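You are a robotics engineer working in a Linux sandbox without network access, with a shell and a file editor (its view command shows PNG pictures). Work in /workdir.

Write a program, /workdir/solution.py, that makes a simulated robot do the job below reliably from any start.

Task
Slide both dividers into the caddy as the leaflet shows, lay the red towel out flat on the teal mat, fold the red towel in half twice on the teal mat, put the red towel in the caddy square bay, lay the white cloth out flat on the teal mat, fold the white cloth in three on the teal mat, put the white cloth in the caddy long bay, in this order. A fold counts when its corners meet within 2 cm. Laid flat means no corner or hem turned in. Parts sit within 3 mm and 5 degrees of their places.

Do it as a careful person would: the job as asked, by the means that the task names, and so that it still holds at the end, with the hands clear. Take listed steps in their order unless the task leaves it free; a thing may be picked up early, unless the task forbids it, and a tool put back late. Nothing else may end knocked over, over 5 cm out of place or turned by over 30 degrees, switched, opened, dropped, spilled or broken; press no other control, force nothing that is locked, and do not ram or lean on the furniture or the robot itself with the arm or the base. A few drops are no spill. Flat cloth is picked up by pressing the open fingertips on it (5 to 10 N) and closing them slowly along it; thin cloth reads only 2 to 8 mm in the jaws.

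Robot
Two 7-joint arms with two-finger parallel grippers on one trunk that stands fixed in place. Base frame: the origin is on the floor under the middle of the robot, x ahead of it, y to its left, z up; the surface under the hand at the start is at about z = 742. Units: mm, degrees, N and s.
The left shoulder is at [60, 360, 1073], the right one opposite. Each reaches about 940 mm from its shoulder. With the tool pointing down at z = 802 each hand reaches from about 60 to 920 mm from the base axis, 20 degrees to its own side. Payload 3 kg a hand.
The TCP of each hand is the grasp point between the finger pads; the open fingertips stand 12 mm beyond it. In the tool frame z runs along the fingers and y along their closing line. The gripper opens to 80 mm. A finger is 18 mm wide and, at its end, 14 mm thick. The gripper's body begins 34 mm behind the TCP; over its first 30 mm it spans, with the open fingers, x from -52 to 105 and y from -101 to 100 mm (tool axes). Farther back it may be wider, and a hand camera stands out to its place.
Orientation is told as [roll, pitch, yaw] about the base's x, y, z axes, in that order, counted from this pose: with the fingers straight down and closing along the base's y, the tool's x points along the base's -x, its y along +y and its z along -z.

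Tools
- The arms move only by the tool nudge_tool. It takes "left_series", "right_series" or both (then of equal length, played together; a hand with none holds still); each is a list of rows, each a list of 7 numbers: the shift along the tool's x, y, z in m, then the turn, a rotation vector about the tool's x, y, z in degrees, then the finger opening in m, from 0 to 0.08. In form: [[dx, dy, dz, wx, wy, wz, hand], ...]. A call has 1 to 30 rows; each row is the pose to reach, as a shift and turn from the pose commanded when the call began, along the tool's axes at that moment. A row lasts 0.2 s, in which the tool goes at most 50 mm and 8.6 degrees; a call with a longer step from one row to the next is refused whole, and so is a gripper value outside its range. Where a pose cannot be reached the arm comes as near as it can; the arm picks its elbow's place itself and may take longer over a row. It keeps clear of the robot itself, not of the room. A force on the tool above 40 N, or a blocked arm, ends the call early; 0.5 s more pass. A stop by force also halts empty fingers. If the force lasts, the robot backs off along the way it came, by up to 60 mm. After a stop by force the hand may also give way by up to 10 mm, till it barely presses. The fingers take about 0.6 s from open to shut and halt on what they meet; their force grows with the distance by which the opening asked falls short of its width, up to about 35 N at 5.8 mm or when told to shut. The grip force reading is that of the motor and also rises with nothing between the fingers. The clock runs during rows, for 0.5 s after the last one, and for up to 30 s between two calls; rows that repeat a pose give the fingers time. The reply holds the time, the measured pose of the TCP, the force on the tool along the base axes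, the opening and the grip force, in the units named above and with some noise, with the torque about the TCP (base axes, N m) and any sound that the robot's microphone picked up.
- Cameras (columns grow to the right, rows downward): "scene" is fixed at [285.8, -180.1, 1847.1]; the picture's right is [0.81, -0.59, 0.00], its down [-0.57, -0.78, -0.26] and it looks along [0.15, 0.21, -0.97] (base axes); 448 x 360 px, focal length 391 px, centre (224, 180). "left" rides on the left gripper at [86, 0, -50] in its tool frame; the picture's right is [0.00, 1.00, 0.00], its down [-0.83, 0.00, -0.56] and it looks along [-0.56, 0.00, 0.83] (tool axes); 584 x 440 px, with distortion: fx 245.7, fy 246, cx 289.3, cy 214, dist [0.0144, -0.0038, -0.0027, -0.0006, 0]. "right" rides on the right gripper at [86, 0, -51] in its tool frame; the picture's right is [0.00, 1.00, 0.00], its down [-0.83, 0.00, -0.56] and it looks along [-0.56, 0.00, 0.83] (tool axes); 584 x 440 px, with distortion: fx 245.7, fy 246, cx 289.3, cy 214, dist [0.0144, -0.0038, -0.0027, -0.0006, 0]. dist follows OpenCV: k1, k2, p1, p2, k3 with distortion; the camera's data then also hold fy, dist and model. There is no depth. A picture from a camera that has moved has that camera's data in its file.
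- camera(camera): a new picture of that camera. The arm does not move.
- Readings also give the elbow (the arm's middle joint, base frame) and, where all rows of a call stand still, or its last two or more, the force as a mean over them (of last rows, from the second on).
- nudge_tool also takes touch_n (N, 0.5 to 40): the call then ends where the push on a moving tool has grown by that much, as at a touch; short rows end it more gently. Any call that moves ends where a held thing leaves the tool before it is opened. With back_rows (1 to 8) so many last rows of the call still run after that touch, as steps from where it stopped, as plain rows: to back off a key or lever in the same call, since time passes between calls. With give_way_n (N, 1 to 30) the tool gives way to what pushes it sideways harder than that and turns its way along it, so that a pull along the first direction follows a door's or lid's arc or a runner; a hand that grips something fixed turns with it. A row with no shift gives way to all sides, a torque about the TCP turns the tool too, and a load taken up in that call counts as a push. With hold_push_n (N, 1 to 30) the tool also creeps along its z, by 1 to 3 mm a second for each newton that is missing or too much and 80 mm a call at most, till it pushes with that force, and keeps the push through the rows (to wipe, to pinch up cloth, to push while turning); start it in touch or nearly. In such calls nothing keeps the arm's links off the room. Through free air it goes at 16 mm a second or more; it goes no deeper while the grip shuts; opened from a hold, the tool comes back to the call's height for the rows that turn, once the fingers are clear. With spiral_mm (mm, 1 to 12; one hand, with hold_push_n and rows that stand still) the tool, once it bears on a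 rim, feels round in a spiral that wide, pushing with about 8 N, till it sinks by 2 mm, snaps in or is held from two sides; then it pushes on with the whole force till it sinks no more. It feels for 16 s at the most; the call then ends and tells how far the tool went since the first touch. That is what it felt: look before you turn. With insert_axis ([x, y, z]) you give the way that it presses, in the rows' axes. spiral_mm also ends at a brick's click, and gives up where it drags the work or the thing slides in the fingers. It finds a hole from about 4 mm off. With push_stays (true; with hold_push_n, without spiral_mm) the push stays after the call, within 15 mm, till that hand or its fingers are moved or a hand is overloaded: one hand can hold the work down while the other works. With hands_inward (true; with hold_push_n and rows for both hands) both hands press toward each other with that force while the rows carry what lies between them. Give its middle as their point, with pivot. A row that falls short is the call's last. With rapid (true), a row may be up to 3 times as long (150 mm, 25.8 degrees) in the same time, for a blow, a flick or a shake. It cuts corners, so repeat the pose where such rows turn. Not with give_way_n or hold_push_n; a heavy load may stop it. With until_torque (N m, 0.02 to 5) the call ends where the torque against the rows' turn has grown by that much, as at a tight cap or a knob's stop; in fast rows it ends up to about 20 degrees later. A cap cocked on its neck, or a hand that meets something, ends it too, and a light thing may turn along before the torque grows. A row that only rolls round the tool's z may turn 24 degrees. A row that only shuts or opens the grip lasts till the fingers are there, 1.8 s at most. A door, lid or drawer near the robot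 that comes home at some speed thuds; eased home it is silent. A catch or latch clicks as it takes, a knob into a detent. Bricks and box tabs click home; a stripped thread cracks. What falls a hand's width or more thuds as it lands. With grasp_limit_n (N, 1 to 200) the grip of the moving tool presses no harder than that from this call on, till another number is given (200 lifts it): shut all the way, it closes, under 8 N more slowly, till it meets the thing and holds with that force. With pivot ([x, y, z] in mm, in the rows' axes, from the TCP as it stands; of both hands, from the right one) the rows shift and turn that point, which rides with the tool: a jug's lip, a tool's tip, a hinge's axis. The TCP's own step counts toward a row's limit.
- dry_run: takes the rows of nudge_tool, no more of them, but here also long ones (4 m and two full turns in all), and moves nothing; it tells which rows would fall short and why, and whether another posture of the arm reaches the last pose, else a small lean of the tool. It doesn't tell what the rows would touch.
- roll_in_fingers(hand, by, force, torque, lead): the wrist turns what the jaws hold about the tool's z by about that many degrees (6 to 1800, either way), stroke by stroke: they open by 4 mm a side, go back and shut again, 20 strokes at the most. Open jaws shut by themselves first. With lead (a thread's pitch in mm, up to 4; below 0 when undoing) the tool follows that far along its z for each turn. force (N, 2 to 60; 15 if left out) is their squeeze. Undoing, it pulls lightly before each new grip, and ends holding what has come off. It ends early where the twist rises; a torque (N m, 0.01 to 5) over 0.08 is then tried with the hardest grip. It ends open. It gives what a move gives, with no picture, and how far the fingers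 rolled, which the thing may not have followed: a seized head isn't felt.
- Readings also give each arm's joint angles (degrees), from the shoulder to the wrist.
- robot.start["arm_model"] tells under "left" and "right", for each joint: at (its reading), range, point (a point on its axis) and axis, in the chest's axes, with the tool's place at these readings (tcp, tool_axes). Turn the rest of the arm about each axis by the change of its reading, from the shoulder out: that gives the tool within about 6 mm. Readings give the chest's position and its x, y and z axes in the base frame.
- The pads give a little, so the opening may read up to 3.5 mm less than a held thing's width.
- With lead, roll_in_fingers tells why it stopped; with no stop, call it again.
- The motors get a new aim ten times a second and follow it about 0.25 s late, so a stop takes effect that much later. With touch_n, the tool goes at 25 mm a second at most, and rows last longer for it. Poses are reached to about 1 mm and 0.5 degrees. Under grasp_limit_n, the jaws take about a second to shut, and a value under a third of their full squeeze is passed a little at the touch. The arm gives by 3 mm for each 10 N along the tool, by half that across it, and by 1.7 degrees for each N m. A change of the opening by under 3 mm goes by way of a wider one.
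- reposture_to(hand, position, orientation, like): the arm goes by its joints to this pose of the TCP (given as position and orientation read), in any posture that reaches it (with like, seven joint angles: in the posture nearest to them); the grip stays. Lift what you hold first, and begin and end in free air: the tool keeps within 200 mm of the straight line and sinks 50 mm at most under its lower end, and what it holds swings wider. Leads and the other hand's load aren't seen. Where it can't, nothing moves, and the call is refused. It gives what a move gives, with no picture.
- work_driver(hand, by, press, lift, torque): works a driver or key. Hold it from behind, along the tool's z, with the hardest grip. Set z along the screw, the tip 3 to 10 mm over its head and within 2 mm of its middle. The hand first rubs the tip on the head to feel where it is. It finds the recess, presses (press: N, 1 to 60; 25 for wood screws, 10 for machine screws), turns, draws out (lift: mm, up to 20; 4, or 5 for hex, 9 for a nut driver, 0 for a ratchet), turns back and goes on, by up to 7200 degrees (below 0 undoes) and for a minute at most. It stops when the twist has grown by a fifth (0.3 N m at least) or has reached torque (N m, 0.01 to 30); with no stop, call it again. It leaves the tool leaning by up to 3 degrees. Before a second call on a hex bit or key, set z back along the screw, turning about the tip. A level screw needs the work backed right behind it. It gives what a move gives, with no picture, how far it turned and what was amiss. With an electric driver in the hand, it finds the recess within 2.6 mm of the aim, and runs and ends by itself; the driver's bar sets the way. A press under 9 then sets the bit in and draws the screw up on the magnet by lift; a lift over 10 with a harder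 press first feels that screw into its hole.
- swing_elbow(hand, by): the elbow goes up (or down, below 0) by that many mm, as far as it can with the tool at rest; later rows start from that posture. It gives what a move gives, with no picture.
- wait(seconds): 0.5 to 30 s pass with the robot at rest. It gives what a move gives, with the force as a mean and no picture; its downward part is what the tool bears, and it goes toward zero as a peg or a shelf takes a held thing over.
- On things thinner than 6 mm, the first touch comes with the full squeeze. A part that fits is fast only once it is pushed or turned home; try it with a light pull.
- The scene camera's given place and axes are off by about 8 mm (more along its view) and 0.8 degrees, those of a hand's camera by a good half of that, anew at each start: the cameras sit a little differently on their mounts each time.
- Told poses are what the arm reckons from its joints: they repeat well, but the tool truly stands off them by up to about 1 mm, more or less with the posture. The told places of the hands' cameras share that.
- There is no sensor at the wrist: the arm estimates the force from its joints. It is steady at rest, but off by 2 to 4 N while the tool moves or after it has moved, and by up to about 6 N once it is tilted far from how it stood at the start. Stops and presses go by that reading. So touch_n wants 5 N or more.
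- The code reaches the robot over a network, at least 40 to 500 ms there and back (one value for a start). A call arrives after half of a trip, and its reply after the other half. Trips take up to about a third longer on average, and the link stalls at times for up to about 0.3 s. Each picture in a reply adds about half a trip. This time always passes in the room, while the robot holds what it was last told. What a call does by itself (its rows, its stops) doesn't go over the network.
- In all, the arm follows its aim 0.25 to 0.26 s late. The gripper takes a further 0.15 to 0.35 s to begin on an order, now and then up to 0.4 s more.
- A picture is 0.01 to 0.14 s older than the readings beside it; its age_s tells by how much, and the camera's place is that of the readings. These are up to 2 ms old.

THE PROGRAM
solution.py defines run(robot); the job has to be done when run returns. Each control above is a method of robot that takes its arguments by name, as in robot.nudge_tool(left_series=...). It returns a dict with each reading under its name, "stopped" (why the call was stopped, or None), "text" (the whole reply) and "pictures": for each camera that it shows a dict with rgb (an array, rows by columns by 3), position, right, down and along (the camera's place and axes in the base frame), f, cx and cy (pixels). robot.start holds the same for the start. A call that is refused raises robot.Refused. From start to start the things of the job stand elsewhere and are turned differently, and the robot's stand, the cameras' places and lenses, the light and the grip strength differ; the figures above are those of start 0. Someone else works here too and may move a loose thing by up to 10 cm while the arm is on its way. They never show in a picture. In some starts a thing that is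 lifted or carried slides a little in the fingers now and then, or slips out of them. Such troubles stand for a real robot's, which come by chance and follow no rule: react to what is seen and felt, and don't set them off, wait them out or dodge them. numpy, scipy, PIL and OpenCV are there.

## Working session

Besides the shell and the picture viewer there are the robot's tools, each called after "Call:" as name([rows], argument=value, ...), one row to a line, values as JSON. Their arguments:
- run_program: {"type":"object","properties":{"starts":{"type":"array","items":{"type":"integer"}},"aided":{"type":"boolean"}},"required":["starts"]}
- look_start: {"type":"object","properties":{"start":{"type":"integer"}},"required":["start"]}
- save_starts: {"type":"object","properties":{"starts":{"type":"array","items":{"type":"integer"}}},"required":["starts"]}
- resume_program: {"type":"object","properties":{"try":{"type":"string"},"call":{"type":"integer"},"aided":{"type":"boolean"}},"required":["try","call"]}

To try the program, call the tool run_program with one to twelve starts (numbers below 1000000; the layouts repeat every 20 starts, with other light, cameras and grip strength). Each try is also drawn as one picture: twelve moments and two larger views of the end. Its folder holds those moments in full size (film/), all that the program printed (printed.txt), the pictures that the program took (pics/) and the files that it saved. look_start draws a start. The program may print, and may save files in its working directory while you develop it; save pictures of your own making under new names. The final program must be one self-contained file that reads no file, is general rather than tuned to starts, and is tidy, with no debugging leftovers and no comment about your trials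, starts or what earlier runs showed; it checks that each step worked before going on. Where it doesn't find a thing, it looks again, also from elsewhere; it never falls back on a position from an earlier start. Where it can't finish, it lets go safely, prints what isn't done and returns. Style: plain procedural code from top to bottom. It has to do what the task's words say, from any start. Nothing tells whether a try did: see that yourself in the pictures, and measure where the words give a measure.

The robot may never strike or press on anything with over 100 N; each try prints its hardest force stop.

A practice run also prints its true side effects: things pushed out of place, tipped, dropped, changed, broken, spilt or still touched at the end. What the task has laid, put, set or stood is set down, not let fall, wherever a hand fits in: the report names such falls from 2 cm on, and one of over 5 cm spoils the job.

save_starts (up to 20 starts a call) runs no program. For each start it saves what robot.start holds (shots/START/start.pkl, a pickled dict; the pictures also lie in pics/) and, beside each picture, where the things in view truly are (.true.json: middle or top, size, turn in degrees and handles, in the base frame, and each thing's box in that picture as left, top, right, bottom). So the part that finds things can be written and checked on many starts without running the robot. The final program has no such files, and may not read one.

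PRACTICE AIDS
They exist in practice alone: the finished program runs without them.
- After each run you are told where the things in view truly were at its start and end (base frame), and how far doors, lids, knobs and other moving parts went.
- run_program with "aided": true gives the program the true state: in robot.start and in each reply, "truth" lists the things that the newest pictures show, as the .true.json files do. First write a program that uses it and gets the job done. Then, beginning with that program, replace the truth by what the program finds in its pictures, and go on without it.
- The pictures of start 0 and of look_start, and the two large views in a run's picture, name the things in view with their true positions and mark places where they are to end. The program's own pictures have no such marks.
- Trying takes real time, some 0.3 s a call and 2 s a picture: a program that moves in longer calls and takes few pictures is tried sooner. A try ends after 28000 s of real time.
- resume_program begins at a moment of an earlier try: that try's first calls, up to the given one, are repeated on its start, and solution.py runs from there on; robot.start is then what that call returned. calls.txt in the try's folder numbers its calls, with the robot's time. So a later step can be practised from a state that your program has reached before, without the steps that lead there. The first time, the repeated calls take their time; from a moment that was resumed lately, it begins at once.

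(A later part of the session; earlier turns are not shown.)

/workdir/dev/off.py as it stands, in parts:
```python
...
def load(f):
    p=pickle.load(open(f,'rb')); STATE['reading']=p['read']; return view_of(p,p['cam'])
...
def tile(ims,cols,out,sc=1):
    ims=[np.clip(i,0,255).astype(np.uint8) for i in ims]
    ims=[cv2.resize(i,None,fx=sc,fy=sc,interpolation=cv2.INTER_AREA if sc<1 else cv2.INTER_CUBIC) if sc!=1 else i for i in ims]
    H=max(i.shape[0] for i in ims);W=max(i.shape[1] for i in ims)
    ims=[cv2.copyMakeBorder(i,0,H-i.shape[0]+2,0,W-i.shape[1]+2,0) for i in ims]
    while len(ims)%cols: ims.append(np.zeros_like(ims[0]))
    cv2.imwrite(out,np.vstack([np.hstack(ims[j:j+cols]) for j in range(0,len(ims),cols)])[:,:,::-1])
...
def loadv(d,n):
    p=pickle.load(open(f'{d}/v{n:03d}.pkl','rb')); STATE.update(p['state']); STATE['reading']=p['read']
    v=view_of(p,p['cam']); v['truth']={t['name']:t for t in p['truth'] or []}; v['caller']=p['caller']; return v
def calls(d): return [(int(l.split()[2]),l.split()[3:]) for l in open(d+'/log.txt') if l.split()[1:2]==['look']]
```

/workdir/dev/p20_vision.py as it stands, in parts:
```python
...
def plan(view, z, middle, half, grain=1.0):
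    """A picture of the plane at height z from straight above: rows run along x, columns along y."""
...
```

```bash
cd /workdir/dev; cat p20_vision.py p30_survey.py
```

```text
# ---------------------------------------------------------------- seeing

def mounted(view, mount):
    """The view as seen from a camera that sits off its told place by mount (shift, then turn, in its own axes)."""
    place, frame = view["told"]
    return dict(view, place=place + frame @ mount[:3],
                frame=frame @ Rotation.from_rotvec(mount[3:6], degrees=True).as_matrix())


def view_of(picture, hand):
    frame = Rotation.from_matrix(np.column_stack([picture["right"], picture["down"], picture["along"]])).as_matrix()
    lens = np.array([[picture["f"], 0, picture["cx"]], [0, picture.get("fy", picture["f"]), picture["cy"]], [0, 0, 1.0]])
    view = mounted({"rgb": np.asarray(picture["rgb"], np.float32) * STATE["balance"][hand],
                    "told": (np.array(picture["position"], float), frame),
                    "lens": lens, "dist": np.array(picture.get("dist", np.zeros(5)), float),
                    "tcp": position(hand), "tool": axes(hand), "opening": opening(hand)}, STATE["mount"][hand])
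    view["free"] = clear_of_hand(view)
    return view


def look(hand):
    return view_of(STATE["robot"].camera(camera=hand)["pictures"][hand], hand)


def pixels_of(view, points):
    """Where the points show in the picture; points out of sight get a place outside it."""
    local = (np.asarray(points, float) - view["place"]) @ view["frame"]
    depth = np.maximum(local[..., 2], 1e-6)
    x, y = local[..., 0] / depth, local[..., 1] / depth
    excess = np.maximum(np.hypot(x, y) / 1.9, 1.0)
    x, y = x / excess, y / excess
    k1, k2, p1, p2, k3 = view["dist"]
    r2 = x * x + y * y
    swell = 1 + r2 * (k1 + r2 * (k2 + r2 * k3))
    u = view["lens"][0, 0] * (x * swell + 2 * p1 * x * y + p2 * (r2 + 2 * x * x)) + view["lens"][0, 2]
    v = view["lens"][1, 1] * (y * swell + 2 * p2 * x * y + p1 * (r2 + 2 * y * y)) + view["lens"][1, 2]
    return np.stack([u, v], axis=-1)


def rays_of(view, pixels):
    flat = cv2.undistortPoints(np.asarray(pixels, float).reshape(-1, 1, 2), view["lens"], view["dist"]).reshape(-1, 2)
    return np.column_stack([flat, np.ones(len(flat))]) @ view["frame"].T


def on_plane(view, pixels, point, normal=UP):
    """Where the pixels' rays meet the plane through the point."""
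    rays = rays_of(view, pixels)
    return view["place"] + rays * ((np.asarray(point) - view["place"]) @ normal / (rays @ normal))[:, None]


def sample(image, pixels, outside=0.0):
    pixels = np.asarray(pixels, np.float32)
    return cv2.remap(image, pixels[..., 0].copy(), pixels[..., 1].copy(), cv2.INTER_LINEAR,
                     borderMode=cv2.BORDER_CONSTANT, borderValue=(outside,) * 3)


def tints(rgb):
    """Redness and blueness against green, each between -1 and 1 and free of brightness."""
    red, green, blue = np.moveaxis(cv2.GaussianBlur(rgb, (0, 0), 0.8), -1, 0)
    return (red - green) / (red + green + 6), (blue - green) / (blue + green + 6)


def light(view, weights):
    """A mix of the colour channels in linear light, in which blurred edges keep their place."""
    return (128 * (view["rgb"] / 128) ** 2.1) @ np.float32(weights)


def colour_mask(rgb, colour):
    redness, blueness = tints(rgb)
    if colour == "teal":
        return (redness < -0.17) & (blueness > -0.2)
    if colour == "yellow":
        return (blueness < -0.6) & (redness < 0.4)
    if colour == "red":
        return (redness + 0.6 * blueness > 0.13) & (redness > 0.12) & (blueness > -0.45)
    neutral = (redness > -0.12) & (redness < 0.16) & (blueness > -0.15 + 0.2 * np.maximum(redness, 0))
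    return neutral & (rgb.sum(axis=-1) > 12)


def blobs(mask, least):
    """The connected parts of a mask that have at least so many pixels, largest first."""
    count, labels, stats, _ = cv2.connectedComponentsWithStats(mask.astype(np.uint8), connectivity=4)
    order = 1 + np.argsort(-stats[1:, cv2.CC_STAT_AREA])
    return [labels == k for k in order if stats[k, cv2.CC_STAT_AREA] >= least]


def clear_of_hand(view):
    """The part of a hand's picture that its own fingers and body leave free."""
    free = np.ones(view["rgb"].shape[:2], np.uint8)
    half = view["opening"] / 2
    for side in (-1, 1):
        for box in ([(x, y, z) for x in (-14, 14) for y in (half - 4, half + 19) for z in (-14, 16)],
                    [(x, y, z) for x in (-16, 17) for y in (half + 2, half + 33) for z in (-6, -36)]):
            corners = view["tcp"] + np.array(box) * [1, side, 1] @ view["tool"].T
            cv2.fillConvexPoly(free, cv2.convexHull(pixels_of(view, corners).astype(np.int32)), 0)
    body = view["tcp"] + np.array([[24, 0, -29]]) @ view["tool"].T
    free[max(int(pixels_of(view, body)[0, 1]), 0):] = 0
    return free


def plan(view, z, middle, half, grain=1.0):
    """A picture of the plane at height z from straight above: rows run along x, columns along y."""
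    ticks = np.arange(-half, half + grain / 2, grain)
    xs, ys = np.meshgrid(middle[0] + ticks, middle[1] + ticks, indexing="ij")
    pixels = pixels_of(view, np.stack([xs, ys, np.full_like(xs, z)], axis=-1))
    return {"rgb": sample(view["rgb"], pixels), "seen": sample(view["free"].astype(np.float32), pixels) > 0.99,
            "origin": np.asarray(middle[:2], float) - half, "grain": grain}


def outline(chart, mask):
    """The outer border of a mask in a plan, as points in the base frame, counter-clockwise."""
    borders, _ = cv2.findContours(mask.astype(np.uint8), cv2.RETR_EXTERNAL, cv2.CHAIN_APPROX_NONE)
    points = chart["origin"] + max(borders, key=len)[:, 0, ::-1] * chart["grain"]
    return points if cv2.contourArea(points.astype(np.float32), True) > 0 else points[::-1]


def box_round(points):
    """Middle, heading of the longer side, length and width of the least rectangle round the points."""
    middle, (length, width), angle = cv2.minAreaRect(np.asarray(points, np.float32))
    if length < width:
        length, width, angle = width, length, angle + 90
    return np.array(middle, float), wrapped(angle, 0, 180), length, width


def box_corners(middle, angle, length, width, z):
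    along = towards(angle)
    return np.array([at(middle + a * along * length / 2 + b * across(along) * width / 2, z)
                     for a, b in ((-1, -1), (1, -1), (1, 1), (-1, 1))])


def edge_pixels(view, signal, start, end, inward, search, least):
    """Where the signal rises most steeply towards the inside, near the picture of the line from start to end."""
    shares = np.linspace(0.06, 0.94, 40)[:, None]
    points = start + (end - start) * shares
    base = pixels_of(view, points)
    run = pixels_of(view, points + unit(end - start)) - base
    normal = np.column_stack([-run[:, 1], run[:, 0]]) / np.maximum(np.linalg.norm(run, axis=1), 1e-9)[:, None]
    normal *= np.sign(np.sum(normal * (pixels_of(view, points + inward) - base), axis=1))[:, None]
    offsets = np.arange(-search - 2, search + 2.01, 0.25)
    grid = base[:, None] + normal[:, None] * offsets[:, None]
    sideways = normal[:, None, ::-1] * [1, -1]
    profiles = np.mean([sample(signal, grid + k * sideways) for k in (-2, -1, 0, 1, 2)], axis=0)
    slopes = 4 * ndimage.gaussian_filter1d(profiles, 3.0, axis=1, order=1)
    peaks = 1 + np.argmax(slopes[:, 1:-1], axis=1)
    before, top, after = (slopes[np.arange(len(base)), peaks + k] for k in (-1, 0, 1))
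    found = offsets[peaks] + 0.125 * (after - before) / np.maximum(2 * top - before - after, 1e-6)
    free = sample(view["free"].astype(np.float32), grid).min(axis=1) > 0.99
    return (base + normal * found[:, None])[free & (np.abs(found) < search) & (top > least)]


def misses(view, pixels, start, end):
    """How many pixels each of these lies off the picture of the line from start to end."""
    if not len(pixels):
        return np.zeros(0)
    return rays_of(view, pixels) @ unit(np.cross(start - view["place"], end - view["place"])) * view["lens"][0, 0]


# ---------------------------------------------------------------- the bench, the mat and the caddy

def park(*hands):
    """Raise the hands and draw them back to their own sides."""
    goals = {}
    for hand in hands:
        raised = at(position(hand), max(position(hand)[2], STATE["mat"]["z"] + 150))
        goals[hand] = [(raised,), (np.array([380.0, 500.0 * SIDE[hand], STATE["mat"]["z"] + 290]), turned(),
                                   None if holding(hand) else 80.0)]
    if any(np.linalg.norm(position(hand) - points[-1][0]) > 10 for hand, points in goals.items()):
        move(goals)


def stand_aside(hand):
    """Get a hand out of the way of the other one's work on the mat."""
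    place = position(hand)
    if place[1] * SIDE[hand] < 440:
        height = max(place[2], STATE["mat"]["z"] + 130)
        move({hand: [(at(place, height),), (np.array([400.0, 470.0 * SIDE[hand], max(height, STATE["mat"]["z"] + 240)]),
                                            turned(-45 * SIDE[hand]))]})


def let_go():
    """Set down on the mat whatever the hands hold, and draw them back."""
    for hand in HANDS:
        if holding(hand):
            if not holding(other(hand)):
                park(other(hand))
                over = at(STATE["mat"]["middle"], max(position(hand)[2], STATE["mat"]["z"] + 150))
                move({hand: [(at(position(hand), over[2]),), (over, turned())]})
            lowering = {each: (at(position(each), STATE["mat"]["z"] + TIP + 6),) for each in HANDS if holding(each)}
            move(lowering, step=5.0, touch_n=8)
            set_grip({each: 40.0 for each in lowering}, 2)
    park(*HANDS)


def look_down(hand, xy, height, yaw=0.0):
    """A picture from that high over a point of the bench."""
    go({hand: (*camera_pose(at(xy, STATE["mat"]["z"] + height), yaw, 24.0), 80.0)}, rest=1)
    return look(hand)


def search(finder, what, hands=HANDS):
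    """Look over the bench, from one place after another, until the finder gives something."""
    for x, y, height in ((520, 290, 450), (500, 130, 480), (650, 400, 480), (400, 480, 420)):
        for hand in (hand for hand in hands if not holding(hand)):
            if abs(position(other(hand))[1]) < 380 and y < 250:
                park(other(hand))
            found = finder(look_down(hand, (x, y * SIDE[hand]), height))
            if found is not None:
                return found
    raise Trouble(f"the {what} was not found")


def spot_mat(view):
    chart = plan(view, STATE["mat"]["z"], view["place"], 600, 2.0)
    for part in blobs(colour_mask(chart["rgb"], "teal"), 10000)[:1]:
        middle, angle, length, width = box_round(outline(chart, part))
        if width > 0.75 * MAT_SIZE[1]:
            return {"middle": middle, "angle": angle, "length": length, "width": width, "z": STATE["mat"]["z"]}
    return None


def calibrate(hand):
    """Find how the hand's camera truly sits, and the mat's place and height, from views of the mat's edges."""
    mat = STATE["mat"]
    views = []
    for ahead, height, yaw, pitch in ((0, 350, -75 * SIDE[hand], 24), (0, 350, 75 * SIDE[hand], 24),
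                                      (-140, 220, 0, -3), (35, 260, 0, 36)):
        go({hand: camera_pose(at(mat["middle"] + [ahead, 0], mat["z"] + height), yaw, pitch)}, rest=1)
        views.append(look(hand))
    guess = np.array([0, 0, 0, 0, 0, 0, *mat["middle"], mat["angle"], mat["length"], mat["width"], mat["z"]], float)
    for reach in (22, 6, 2.5):
        corners = box_corners(guess[6:8], *guess[8:])
        edges = [(view, k, edge_pixels(mounted(view, guess), light(view, (-1, 1, 0)), corners[k - 1], corners[k],
                                       unit(2 * corners.mean(axis=0) - corners[k - 1] - corners[k]), reach, 3))
                 for view in views for k in range(4)]

        def errors(values):
            box = box_corners(values[6:8], *values[8:])
            return np.concatenate([misses(mounted(view, values), pixels, box[k - 1], box[k]) for view, k, pixels in edges]
                                  + [values[:3] / 20, values[3:6] / 2])

        guess = least_squares(errors, guess, loss="soft_l1", f_scale=0.3).x
    if np.sum(np.abs(errors(guess)) < 0.5) < 250:
        raise Trouble(f"the {hand} camera could not be set by the mat's edges")
    STATE["mount"][hand] = guess[:6]
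    STATE["mat"] = {"middle": guess[6:8], "angle": guess[8], "length": guess[9], "width": guess[10], "z": guess[11]}
    tint = np.median(views[0]["rgb"][colour_mask(views[0]["rgb"], "teal")], axis=0)
    STATE["balance"][hand] = np.float32(MAT_TINT * tint[1] / tint)


def mat_heading():
    return wrapped(STATE["mat"]["angle"], 0, 90)


def on_mat(ahead, left):
    """A point given from the mat's middle, along its sides."""
    return STATE["mat"]["middle"] + ahead * towards(mat_heading()) + left * across(towards(mat_heading()))


def rim_level():
    return STATE["mat"]["z"] - MAT_THICKNESS + CADDY_HEIGHT


def spot_caddy(view):
    """The caddy's rough place: a grey square with coloured bench all round it."""
    grain = 4.0
    chart = plan(view, rim_level(), view["place"], 560, grain)
    grey = np.where(chart["seen"], 2.0 * colour_mask(chart["rgb"], "grey") - 1, 0).astype(np.float32)
    ticks = np.arange(-60, 61) * grain
    xs, ys = np.meshgrid(ticks, ticks, indexing="ij")
    best = (0.0, None)
    for angle in range(-45, 45, 3):
        c, s = towards(angle)
        inside = CADDY_SIZE / 2 - np.maximum(np.abs(c * xs + s * ys), np.abs(c * ys - s * xs))
        band, ring = (inside > 0) & (inside < 40), (inside < 0) & (inside > -14)
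        score = cv2.filter2D(grey, -1, np.float32(band / band.sum() - ring / ring.sum()), borderType=cv2.BORDER_CONSTANT)
        if score.max() > best[0]:
            cell = np.array(np.unravel_index(np.argmax(score), score.shape))
            best = (score.max(), {"middle": chart["origin"] + cell * grain, "angle": float(angle)})
    return best[1] if best[0] > 1.1 else None


def fit_caddy(view, caddy):
    """The caddy's exact place, from the outline of its rounded rim; None if the picture does not bear it out."""
    signal = -np.abs(light(view, (1, -1, 0))) - np.abs(light(view, (0, 1, -1)))
    yellow = ndimage.binary_dilation(colour_mask(view["rgb"], "yellow"), iterations=2)
    view = dict(view, free=view["free"] & ~yellow)
    guess = np.array([*caddy["middle"], caddy["angle"], 0.0])

    def sides(values):
        for k in range(4):
            outward = towards(values[2] + 90 * k)
            from_outside = (view["place"][:2] - values[:2]) @ outward > CADDY_SIZE / 2
            z = rim_level() + values[3] - (CADDY_HEIGHT - 2 if from_outside else 2)
            middle = values[:2] + outward * (CADDY_SIZE / 2 - 2)
            yield at(middle - 150 * across(outward), z), at(middle + 150 * across(outward), z), at(outward, 0)

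    for reach in (12, 4, 2):
        edges = [edge_pixels(view, signal, start + 2 * outward, end + 2 * outward, -outward, reach, 2.5)
                 for start, end, outward in sides(guess)]

        def errors(values):
            parts = [[values[3] / 2], (values[:3] - guess[:3]) / 100]
            for pixels, (start, end, outward) in zip(edges, sides(values)):
                clear = unit(np.cross(end - start, start - view["place"]))
                clear *= 2 * np.sign(clear @ outward)
                parts.append(misses(view, pixels, start + clear, end + clear))
            return parts

        guess = least_squares(lambda values: np.concatenate(errors(values)), guess, loss="cauchy", f_scale=0.5).x
    agreeing = [np.sum(np.abs(part) < 0.8) for part in errors(guess)[2:]]
    if sorted(agreeing)[1] < 6 or sum(agreeing) < 40:
        return None
    return {"middle": guess[:2], "angle": guess[2]}


def in_caddy(caddy, along, left):
    """A point given in the caddy's own axes: along the long divider, and towards the short one's side."""
    return caddy["middle"] + along * towards(caddy["angle"]) + left * across(towards(caddy["angle"]))


def ribs_show(view, caddy):
    """How plainly ribs show where the leaflet has the three slots, on walls that are otherwise smooth."""
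    wall = CADDY_SIZE / 2 - 8
    shade = np.log(cv2.GaussianBlur(view["rgb"].mean(axis=2), (0, 0), 0.6) + 8)
    total = 0.0
    for slot, run in (((-wall, LONG_SLOT), (0, 1)), ((wall, LONG_SLOT), (0, 1)), ((SHORT_SLOT, wall), (1, 0))):
        grid = [[at(in_caddy(caddy, *(np.array(slot) + k * np.array(run))), rim_level() - depth) for k in range(-14, 15)]
                for depth in range(4, 28, 4)]
        total += np.abs(np.diff(sample(shade, pixels_of(view, grid)), axis=1)).mean()
    return total


def find_caddy():
    """Find the caddy and which way round it stands."""
    for height in (360, 420):
        caddy = search(spot_caddy, "caddy", ("right", "left"))
        hand = nearer_hand(caddy["middle"])
        hand = other(hand) if holding(hand) else hand
        park(other(hand))
        view = look_down(hand, caddy["middle"], height)
        caddy = fit_caddy(view, spot_caddy(view) or caddy)
        if caddy is not None:
            ways = [dict(caddy, angle=wrapped(caddy["angle"] + turn)) for turn in (0, 90, 180, 270)]
            STATE["caddy"] = max(ways, key=lambda way: ribs_show(view, way))
            return
    raise Trouble("the caddy's rim was not made out")


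def survey():
    """Find the mat, set both cameras by it, and find the caddy."""
    STATE["mat"] = search(spot_mat, "teal mat")
    for hand in ("right", "left"):
        park(other(hand))
        calibrate(hand)
    park("left")
    find_caddy()
```

```bash
cd /workdir/dev; cat dbg.py off.py sheet.py e13.py mk.sh; ls /workdir /workdir/runs /workdir/start0 /workdir/start0/pics
```

```text
# ---- debugging helpers (not part of the final program)
import pickle, time, json
_T0 = time.time()
_STARTS = [[440.7, 390.9, 1061.3, 482.9, -54.1, 1009.8], [567.7, 380.4, 1040.0, 558.8, -120.7, 1001.8], [484.6, 297.8, 989.7, 409.2, -33.4, 1062.1], [543.4, 417.4, 992.3, 481.3, -61.7, 1011.0], [444.5, 288.9, 980.6, 482.6, -48.0, 1041.8], [448.1, 360.9, 1049.0, 538.0, -112.3, 989.2], [492.8, 434.7, 1067.6, 621.3, -107.8, 1082.1], [507.5, 372.0, 1026.2, 482.2, -53.0, 1015.3], [522.2, 314.7, 1016.4, 407.7, -43.5, 1079.7], [492.3, 339.7, 1021.4, 600.6, -125.3, 1082.4], [548.1, 420.9, 1014.2, 406.9, -55.6, 1047.4], [482.6, 345.3, 1042.8, 408.4, -41.6, 1068.1], [538.2, 365.0, 1080.3, 478.6, -78.6, 1016.0], [399.6, 351.4, 1047.3, 577.4, -138.1, 985.7], [511.2, 396.5, 981.2, 581.6, -145.9, 1032.3], [469.8, 300.3, 1062.8, 667.0, -125.9, 1005.1], [430.6, 339.7, 1015.6, 409.0, -33.8, 1086.0], [574.8, 385.6, 1053.0, 409.4, -35.6, 1048.1], [544.4, 383.7, 1066.9, 615.1, -102.4, 1083.8], [452.5, 311.0, 1042.3, 614.8, -114.5, 1047.4]]
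def variant(robot):
    p = np.array(robot.start["left_position"] + robot.start["right_position"])
    return int(np.argmin([np.linalg.norm(p - q) for q in _STARTS]))
def log(*a):
    with open("log.txt", "a") as f:
        print("[%.0f|%.0f]" % (STATE["reading"]["time"], time.time() - _T0), *[np.round(x, 1).tolist() if isinstance(x, (np.ndarray, float, np.floating)) else x for x in a], file=f)
def show(tag="", hands=HANDS):
    r = STATE["reading"]
    log(tag, *[f"{h[0]}: {r[h+'_position']} {r[h+'_orientation']} F{r[h+'_wrist_force']} w{r[h+'_grip_width']} g{r[h+'_grasp_force']}" for h in hands], r["stopped"] or "")
def tfind(name, r=None):
    for t in (r or STATE["reading"]).get("truth") or []:
        if t["name"] == name: return t
def tshow(name, tag=""):
    t = tfind(name)
    if t and "own_corners" in t: log(tag, name, [[int(v) for v in c] for c in t["own_corners"]], "open", 100*t["lies_open"], "top", t["top_z"])
    elif t: log(tag, name, t.get("centre"), t.get("yaw"), t.get("tilt"))
    return t
def shot(cam, name):
    r = STATE["robot"].camera(camera=cam)
    q = dict(r["pictures"][cam]); q["truth"] = r.get("truth"); q["cam"] = cam
    q["read"] = {k: v for k, v in STATE["reading"].items() if k not in ("pictures", "truth", "arm_model")}
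    pickle.dump(q, open(name + ".pkl", "wb"))
    if r.get("truth"): STATE["reading"]["truth"] = r["truth"]
    return q
def dbegin(robot):
    STATE.update(robot=robot, reading=robot.start, grip={h: (0.0 if robot.start[h + "_grasp_force"] > 10 else robot.start[h + "_grip_width"]) for h in HANDS})
    STATE.update(balance={h: np.ones(3, np.float32) for h in HANDS}, mount={h: np.zeros(6) for h in HANDS}, mat={"z": SURFACE})
_N = [0]
def look(hand):
    _N[0] += 1
    r = STATE["robot"].camera(camera=hand)
    q = dict(r["pictures"][hand]); q["truth"] = r.get("truth"); q["cam"] = hand
    q["read"] = {k: v for k, v in STATE["reading"].items() if k not in ("pictures", "truth", "arm_model")}
    q["state"] = {k: v for k, v in STATE.items() if k not in ("robot", "reading")}
    import sys
    q["caller"] = [sys._getframe(k).f_code.co_name for k in (1, 2)]
    pickle.dump(q, open("v%03d.pkl" % _N[0], "wb"))
    if r.get("truth"): STATE["reading"]["truth"] = r["truth"]
    log("look", _N[0], hand, *q["caller"])
    return view_of(q, hand)
def dcloth(colour, border, tag=""):
    b = box_of(border)
    log("CLOTH", _N[0], tag, b["middle"], b["angle"], "LxW", b["length"], b["width"], "gap", b["gap"], "area%", 100 * b["area"] / CLOTH_SIDE ** 2)
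    tshow(CLOTH_NAME[colour])
def quick(robot):
    """Stand-in for the survey: one calibration of the left camera."""
    STATE["mat"] = {"middle": np.array([525.0, 40.0]), "angle": 0.0, "length": 340.0, "width": 320.0, "z": 742.0}
    STATE["caddy"] = {"middle": np.array([510.0, -295.0]), "angle": 0.0}
    park("right"); calibrate("left")
def quickstate():
    STATE["mat"] = {"middle": np.array([525.0, 40.0]), "angle": 0.0, "length": 340.0, "width": 320.0, "z": 742.0}
    STATE["caddy"] = {"middle": np.array([510.0, -295.0]), "angle": 0.0}
# offline helpers
import glob,pickle,sys,os
os.chdir('/workdir')
for f in sorted(glob.glob('dev/p[0-9][0-9]_*.py')): exec(open(f).read())
STATE.update(balance={h:np.ones(3,np.float32) for h in HANDS}, mount={h:np.zeros(6) for h in HANDS})
np.set_printoptions(precision=2,suppress=True,linewidth=200)
def load(f):
    p=pickle.load(open(f,'rb')); STATE['reading']=p['read']; return view_of(p,p['cam'])
def runs(n): return [d for d in sorted(glob.glob(f'runs/{n:03d}_*'),key=lambda d:int(d.split('start')[1]))]
def tile(ims,cols,out,sc=1):
    ims=[np.clip(i,0,255).astype(np.uint8) for i in ims]
    ims=[cv2.resize(i,None,fx=sc,fy=sc,interpolation=cv2.INTER_AREA if sc<1 else cv2.INTER_CUBIC) if sc!=1 else i for i in ims]
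    H=max(i.shape[0] for i in ims);W=max(i.shape[1] for i in ims)
    ims=[cv2.copyMakeBorder(i,0,H-i.shape[0]+2,0,W-i.shape[1]+2,0) for i in ims]
    while len(ims)%cols: ims.append(np.zeros_like(ims[0]))
    cv2.imwrite(out,np.vstack([np.hstack(ims[j:j+cols]) for j in range(0,len(ims),cols)])[:,:,::-1])
def log(*a): print(*[np.round(x, 1).tolist() if isinstance(x, (np.ndarray, float, np.floating)) else x for x in a])
def show(*a): pass
def tshow(*a): pass
def loadv(d,n):
    p=pickle.load(open(f'{d}/v{n:03d}.pkl','rb')); STATE.update(p['state']); STATE['reading']=p['read']
    v=view_of(p,p['cam']); v['truth']={t['name']:t for t in p['truth'] or []}; v['caller']=p['caller']; return v
def calls(d): return [(int(l.split()[2]),l.split()[3:]) for l in open(d+'/log.txt') if l.split()[1:2]==['look']]
# usage: sheet.py run [starts...] : plan pictures at each CLOTH line, one row per start
exec(open('/workdir/dev/off.py').read())
n=int(sys.argv[1]); want=[int(a) for a in sys.argv[2:]]; rows=[]; S=int(os.environ.get('S',190)); C=int(os.environ.get('C',8))
for d in runs(n):
    s=int(d.split('start')[1])
    if want and s not in want: continue
    ims=[]; L=[l.split() for l in open(d+'/log.txt')]
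    for i,l in enumerate(L):
        if l[1:2]==['CLOTH']:
            v=loadv(d,int(l[2])); txt=' '.join(l); mid=np.array(eval(txt[txt.index('[',2):txt.index(']',txt.index('[',2))+1]))
            c=plan(v,STATE['mat']['z']+2,mid,175,1.0); im=cv2.resize(np.clip(c['rgb']*1.15,0,255).astype(np.uint8),(S,S),interpolation=cv2.INTER_AREA)
            for t in v['truth'].values():
                if 'own_corners' in t:
                    for p in t['own_corners']: cv2.circle(im,tuple(int(x) for x in ((np.array(p[:2])-c['origin'])*S/351)[::-1]),3,(0,255,0))
            act=[m[1] for m in L[i+1:i+3] if m[1] in('LAY','DRAW','LIFT','TAUT')]
            cv2.putText(im,f"{s}:{l[2]} {act[0] if act else ''}",(2,11),0,0.4,(255,255,0),1); ims.append(im)
    if os.environ.get('LAST'): ims=ims[-int(os.environ['LAST']):]
    if not os.environ.get('PACK'):
        while len(ims)%C: ims.append(np.zeros((S,S,3),np.uint8))
    rows+=ims
tile(rows,C,'v/a.png')
def run(robot):
    dbegin(robot); v=variant(robot)
    col=('red','white')[v%2]; k=v//2
    TUNE.update(rounds=7, free=k%3, lean=(10,0)[k//3])
    log(col,TUNE)
    try:
        quick(robot)
        b=flatten(col,np.array([450.0,310.0]) if col=='red' else np.array([620.0,300.0]))
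        for f in ((fold_in_half,fold_across) if col=='red' else (fold_in_three,)):
            near=f(box_of(b)); b=see_cloth(col,near); dcloth(col,b,f.__name__)
    except Trouble as t:
        print('FAILED',t)
#!/bin/bash
cd /workdir/dev; cat p[0-8][0-9]_*.py dbg.py $@ > ../solution.py; python3 -m py_compile ../solution.py; date
/workdir:
__pycache__
dev
pics
runs
shots
solution.py
start0
v

/workdir/runs:
002_start0
003_start11
004_start1
004_start11
004_start2
004_start3
005_start0
005_start10
005_start13
005_start15
005_start18
005_start19
005_start4
005_start5
005_start6
005_start7
005_start8
005_start9
006_start1
006_start13
006_start3
006_start8
007_start0
007_start1
007_start10
007_start11
007_start2
007_start3
007_start4
007_start5
007_start6
007_start7
007_start8
007_start9
008_start2
009_start0
009_start1
009_start10
009_start11
009_start2
009_start3
009_start4
009_start5
009_start6
009_start7
009_start8
009_start9
010_start0
010_start1
010_start10
010_start11
010_start2
010_start3
010_start4
010_start5
010_start6
010_start7
010_start8
010_start9
011_start6
012_start0
012_start1
012_start10
012_start11
012_start2
012_start3
012_start4
012_start5
012_start6
012_start7
012_start8
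012_start9
013_start0
013_start1
013_start10
013_start11
013_start2
013_start3
013_start4
013_start5
013_start6
013_start7
013_start8
013_start9
014_start0
014_start1
014_start10
014_start11
014_start2
014_start3
014_start4
014_start5
014_start6
014_start7
014_start8
014_start9

/workdir/start0:
pics

/workdir/start0/pics:
000_left.json
000_left.png
000_right.json
000_right.png
000_scene.json
000_scene.png
```

View /workdir/start0/pics/000_scene.png

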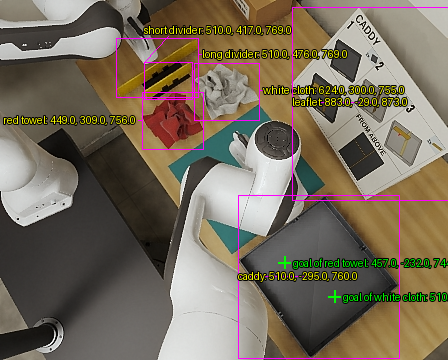

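```bash
cd /workdir; cat > /tmp/a.py <<'E'
exec(open('/workdir/dev/off.py').read())
ims=[]
for d,mid in (('runs/014_start0',(455,305)),('runs/014_start1',(625,300))):
    n=[c for c in calls(d) if 'see_cloth' in c[1]][0][0]
    v=loadv(d,n)
    c=plan(v,748,np.array(mid),125,0.5); im=np.clip(c['rgb']*1.2,0,255).astype(np.uint8)
    for t in v['truth'].values():
        if 'own_corners' in t:
            print({k:x for k,x in t.items()})
            for p in t['own_corners']: cv2.circle(im,tuple(int(x) for x in ((np.array(p[:2])-c['origin'])*2)[::-1]),4,(0,255,0))
    ims.append(im)
tile(ims,2,'v/a.png')
E
python3 /tmp/a.py
```

```text
{'name': 'red towel', 'centre': [449.0, 309.0, 756.0], 'corners': [[533.0, 359.0, 741.0], [382.0, 377.0, 753.0], [386.0, 242.0, 742.0], [508.0, 230.0, 749.0]], 'top_z': 790.0, 'own_corners': [[382.0, 377.0, 753.0], [386.0, 242.0, 742.0], [508.0, 230.0, 749.0], [533.0, 359.0, 741.0]], 'lies_open': 0.31}
{'name': 'white cloth', 'centre': [624.0, 300.0, 755.0], 'corners': [[681.0, 391.0, 741.0], [575.0, 381.0, 741.0], [546.0, 240.0, 746.0], [705.0, 211.0, 741.0]], 'top_z': 792.0, 'own_corners': [[575.0, 381.0, 741.0], [577.0, 242.0, 741.0], [705.0, 211.0, 741.0], [681.0, 391.0, 741.0]], 'lies_open': 0.36}
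{'name': 'red towel', 'centre': [449.0, 310.0, 756.0], 'corners': [[533.0, 359.0, 741.0], [382.0, 377.0, 753.0], [386.0, 243.0, 742.0], [508.0, 230.0, 749.0]], 'top_z': 790.0, 'own_corners': [[382.0, 377.0, 753.0], [386.0, 243.0, 742.0], [508.0, 230.0, 749.0], [533.0, 359.0, 741.0]], 'lies_open': 0.31}
{'name': 'white cloth', 'centre': [624.0, 300.0, 755.0], 'corners': [[681.0, 391.0, 741.0], [575.0, 381.0, 741.0], [546.0, 241.0, 746.0], [705.0, 212.0, 741.0]], 'top_z': 792.0, 'own_corners': [[575.0, 381.0, 741.0], [577.0, 242.0, 741.0], [705.0, 212.0, 741.0], [681.0, 391.0, 741.0]], 'lies_open': 0.36}
```

View /workdir/v/a.png

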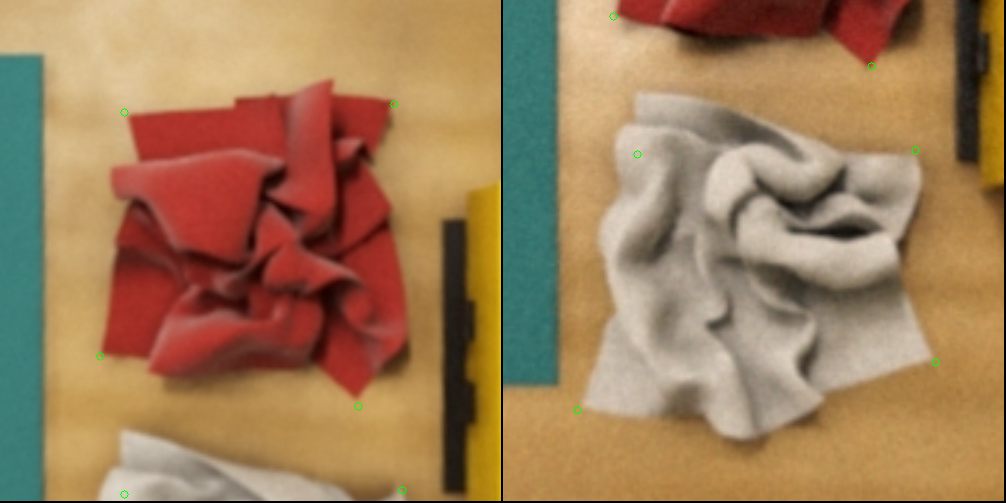

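```bash
cd /workdir; for s in 1 9; do echo == $s; grep -n -E "LAY|other arm|TROUBLE" runs/014_start$s/log.txt | cut -c1-420; done; grep -h LAY runs/009*/log.txt runs/012*/log.txt runs/014*/log.txt | cut -c1-150 | head -40; python3 - <<'E'
import json,glob
for s in range(20):
    f=glob.glob(f'/workdir/shots/{s}/**/*scene*.true.json',recursive=True)
    if not f: continue
    T=json.load(open(f[0])); T=T if isinstance(T,list) else T.get('things',T)
    for t in T:
        if t['name']=='leaflet': print(s,{k:v for k,v in t.items() if k not in('name','box')})
E
```

```text
== 1
33:[164|370] LAY [403.1, -74.2] [567.3, -3.2] 113.7 [-0.4, 0.9] 5.8
34:[170|377] TROUBLE stopped in row 17 (right hand): the force on the tool passed its limit at 48 N (the readings are from after the stop) (hand on the other arm); the commanded pose is now the measured one
35:[170|377]  l: [474.6, -16.4, 903.9] [-5.1, 15.8, 17.8] F[0.7, 1.4, -1.6] w43.7 g0.0 r: [510.5, -183.2, 886.2] [-3.7, 0.9, 145.0] F[0.4, -1.3, 0.1] w44.1 g0.1 stopped in row 17 (right hand): the force on the tool passed its limit at 48 N (the readings are from after the stop) (hand on the other arm); the commanded pose is now the measured one
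39:[180|389] LAY [403.4, -72.9] [568.4, -2.6] 113.8 [-0.4, 0.9] 5.8
40:[186|396] TROUBLE stopped in row 22 (left hand): the force on the tool passed its limit at 51 N (the readings are from after the stop) (hand on the other arm); the commanded pose is now the measured one
41:[186|396]  l: [453.7, -36.5, 891.1] [-3.5, 14.7, 20.1] F[1.9, 1.9, -2.8] w43.7 g0.0 r: [511.3, -169.7, 901.1] [-2.7, 0.2, 140.5] F[2.1, -2.8, -1.8] w44.1 g0.1 stopped in row 22 (left hand): the force on the tool passed its limit at 51 N (the readings are from after the stop) (hand on the other arm); the commanded pose is now the measured one
== 9
27:[121|239] TROUBLE the fingers did not catch the cloth
52:[233|516] LAY [360.8, -53.4] [559.4, -0.5] 107.0 [-0.3, 1.0] 5.2
53:[239|523] TROUBLE stopped in row 18 (left hand): the force on the tool passed its limit at 46 N (the readings are from after the stop) (hand on the other arm); the commanded pose is now the measured one
54:[239|523]  l: [424.9, -8.8, 886.9] [-3.1, 7.9, 16.9] F[2.5, 5.9, -1.7] w43.8 g0.1 r: [522.0, -126.3, 874.7] [-3.3, 4.3, 161.4] F[3.6, 2.9, -0.1] w43.9 g0.1 stopped in row 18 (left hand): the force on the tool passed its limit at 46 N (the readings are from after the stop) (hand on the other arm); the commanded pose is now the measured one
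[90|158] LAY 4.3 [377.1, 149.0] [469.4, -54.9] [0.9, 0.4]
[132|247] LAY 2.8 [448.2, 219.3] [569.8, 2.8] [-0.9, -0.5]
[160|286] LAY 3.1 [446.6, 218.1] [571.4, 2.4] [-0.9, -0.5]
[192|330] LAY 3.2 [443.7, 220.3] [572.4, 0.8] [-0.9, -0.5]
[106|195] LAY 4.4 [519.7, 199.2] [571.4, -51.5] [-1.0, -0.2]
[73|122] LAY 3.9 [587.8, 279.1] [528.9, 36.2] [-1.0, 0.2]
[97|164] LAY 4.4 [567.8, 280.4] [405.8, 161.6] [0.6, -0.8]
[112|177] LAY 4.2 [567.9, 282.1] [405.7, 161.2] [0.6, -0.8]
[126|189] LAY 4.4 [568.4, 282.1] [404.7, 159.8] [0.6, -0.8]
[179|317] LAY 4.4 [607.7, 142.9] [503.6, -54.1] [-0.9, 0.5]
[54|103] LAY 3.7 [365.1, 149.5] [459.4, -61.4] [0.9, 0.4]
[100|201] LAY 3.3 [449.9, 225.6] [584.0, 19.3] [-0.8, -0.5]
[145|293] LAY 3.9 [383.7, 186.8] [385.1, -66.4] [1.0, 0.0]
[136|260] LAY 3.3 [361.1, 156.4] [494.2, -65.7] [0.9, 0.5]
[53|104] LAY 4.5 [397.3, 168.0] [478.3, -50.4] [0.9, 0.3]
[150|241] LAY 2.4 [634.7, 167.9] [636.4, -75.2] [-1.0, -0.0]
[190|323] LAY 3.3 [369.5, 167.1] [368.9, -50.9] [1.0, -0.0]
[118|215] LAY 3.6 [674.0, 235.3] [701.3, -20.4] [-1.0, -0.1]
[164|370] LAY [403.1, -74.2] [567.3, -3.2] 113.7 [-0.4, 0.9] 5.8
[180|389] LAY [403.4, -72.9] [568.4, -2.6] 113.8 [-0.4, 0.9] 5.8
[155|350] LAY [519.9, 23.8] [386.9, -101.9] -46.3 [-0.7, 0.7] 4.6
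[233|516] LAY [360.8, -53.4] [559.4, -0.5] 107.0 [-0.3, 1.0] 5.2
0 {'centre': [883.0, -29.0, 873.0], 'size': [420.0, 193.0, 265.0], 'yaw': -98.0, 'tilt': 0, 'foot_top_z': [740.0, 1005.0]}
1 {'centre': [869.0, -161.0, 873.0], 'size': [420.0, 193.0, 265.0], 'yaw': -82.0, 'tilt': 0, 'foot_top_z': [740.0, 1005.0]}
3 {'centre': [865.0, 2.0, 873.0], 'size': [420.0, 193.0, 265.0], 'yaw': -102.0, 'tilt': 0, 'foot_top_z': [740.0, 1005.0]}
5 {'centre': [880.0, 42.0, 873.0], 'size': [420.0, 193.0, 265.0], 'yaw': -87.0, 'tilt': 0, 'foot_top_z': [740.0, 1005.0]}
6 {'centre': [825.0, 55.0, 873.0], 'size': [420.0, 193.0, 265.0], 'yaw': -90.0, 'tilt': 0, 'foot_top_z': [740.0, 1005.0]}
7 {'centre': [831.0, -100.0, 873.0], 'size': [420.0, 193.0, 265.0], 'yaw': -90.0, 'tilt': 0, 'foot_top_z': [740.0, 1005.0]}
9 {'centre': [867.0, -61.0, 873.0], 'size': [420.0, 193.0, 265.0], 'yaw': -94.0, 'tilt': 0, 'foot_top_z': [740.0, 1005.0]}
12 {'centre': [869.0, -6.0, 873.0], 'size': [420.0, 193.0, 265.0], 'yaw': -98.0, 'tilt': 0, 'foot_top_z': [740.0, 1005.0]}
13 {'centre': [813.0, -125.0, 873.0], 'size': [420.0, 193.0, 265.0], 'yaw': -96.0, 'tilt': 0, 'foot_top_z': [740.0, 1005.0]}
14 {'centre': [870.0, -83.0, 873.0], 'size': [420.0, 193.0, 265.0], 'yaw': -95.0, 'tilt': 0, 'foot_top_z': [740.0, 1005.0]}
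15 {'centre': [851.0, -3.0, 873.0], 'size': [420.0, 193.0, 265.0], 'yaw': -96.0, 'tilt': 0, 'foot_top_z': [740.0, 1005.0]}
18 {'centre': [813.0, -88.0, 873.0], 'size': [420.0, 193.0, 265.0], 'yaw': -98.0, 'tilt': 0, 'foot_top_z': [740.0, 1005.0]}
19 {'centre': [913.0, -25.0, 873.0], 'size': [420.0, 193.0, 265.0], 'yaw': -90.0, 'tilt': 0, 'foot_top_z': [740.0, 1005.0]}
```

```bash
cd /workdir; python3 - <<'E'
import pickle
s=pickle.load(open('shots/0/start.pkl','rb'))
print(s.keys()); 
import pprint; pprint.pprint(s['arm_model'],width=200,compact=True)
E
```

```text
dict_keys(['stopped', 'text', 'time', 'left_position', 'left_orientation', 'left_wrist_force', 'left_moment', 'left_grip_width', 'left_grasp_force', 'left_joint angles', 'left_elbow', 'right_position', 'right_orientation', 'right_wrist_force', 'right_moment', 'right_grip_width', 'right_grasp_force', 'right_joint angles', 'right_elbow', 'chest position', 'chest axes', 'pictures', 'arm_model'])
{'left': {'at': [-6.13, -28.72, 1.39, 148.84, 0.78, 59.94, -5.29],
          'axis': [[0.0, 0.0, -1.0], [-0.1067, 0.9943, 0.0], [0.4778, 0.0513, -0.877], [-0.0855, 0.9963, 0.0117], [-0.8613, -0.0798, 0.5018], [-0.0924, 0.9957, -0.0002], [0.001, 0.0002, 1.0]],
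          'point': [[60.0, 360.0, 0.0], [60.0, 360.0, 0.0], [-91.0, 343.8, 277.1], [-18.9, 349.5, 316.8], [353.2, 382.9, 195.4], [353.2, 382.9, 195.4], [440.7, 391.0, 88.3]],
          'range': [[-164.0, 164.0], [-99.0, 99.0], [-164.0, 164.0], [6.0, 174.0], [-164.0, 164.0], [-33.0, 179.0], [-209.0, 119.0]],
          'slides': [False, False, False, False, False, False, False],
          'tcp': [440.6, 391.0, -11.7],
          'tool_axes': [[-1.0, -0.0001, 0.001], [-0.0001, 1.0, -0.0002], [-0.001, -0.0002, -1.0]]},
 'right': {'at': [28.35, -0.29, 7.55, 128.49, -0.03, 51.75, 36.0],
           'axis': [[0.0, 0.0, 1.0], [-0.4748, 0.8801, 0.0], [-0.0045, -0.0024, 1.0], [-0.5863, 0.8101, -0.0007], [0.6368, 0.4604, -0.6185], [-0.5866, 0.8099, -0.0011], [0.0013, -0.0005, -1.0]],
           'point': [[60.0, -360.0, 0.0], [60.0, -360.0, 0.0], [58.6, -360.8, 316.0], [125.4, -312.4, 316.4], [411.3, -105.7, 143.7], [411.3, -105.7, 143.7], [482.7, -54.1, 36.8]],
           'range': [[-164.0, 164.0], [-99.0, 99.0], [-164.0, 164.0], [6.0, 174.0], [-164.0, 164.0], [-33.0, 179.0], [-209.0, 119.0]],
           'slides': [False, False, False, False, False, False, False],
           'tcp': [482.8, -54.1, -63.2],
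           'tool_axes': [[-1.0, 0.0015, -0.0013], [0.0015, 1.0, -0.0005], [0.0013, -0.0005, -1.0]]}}
```

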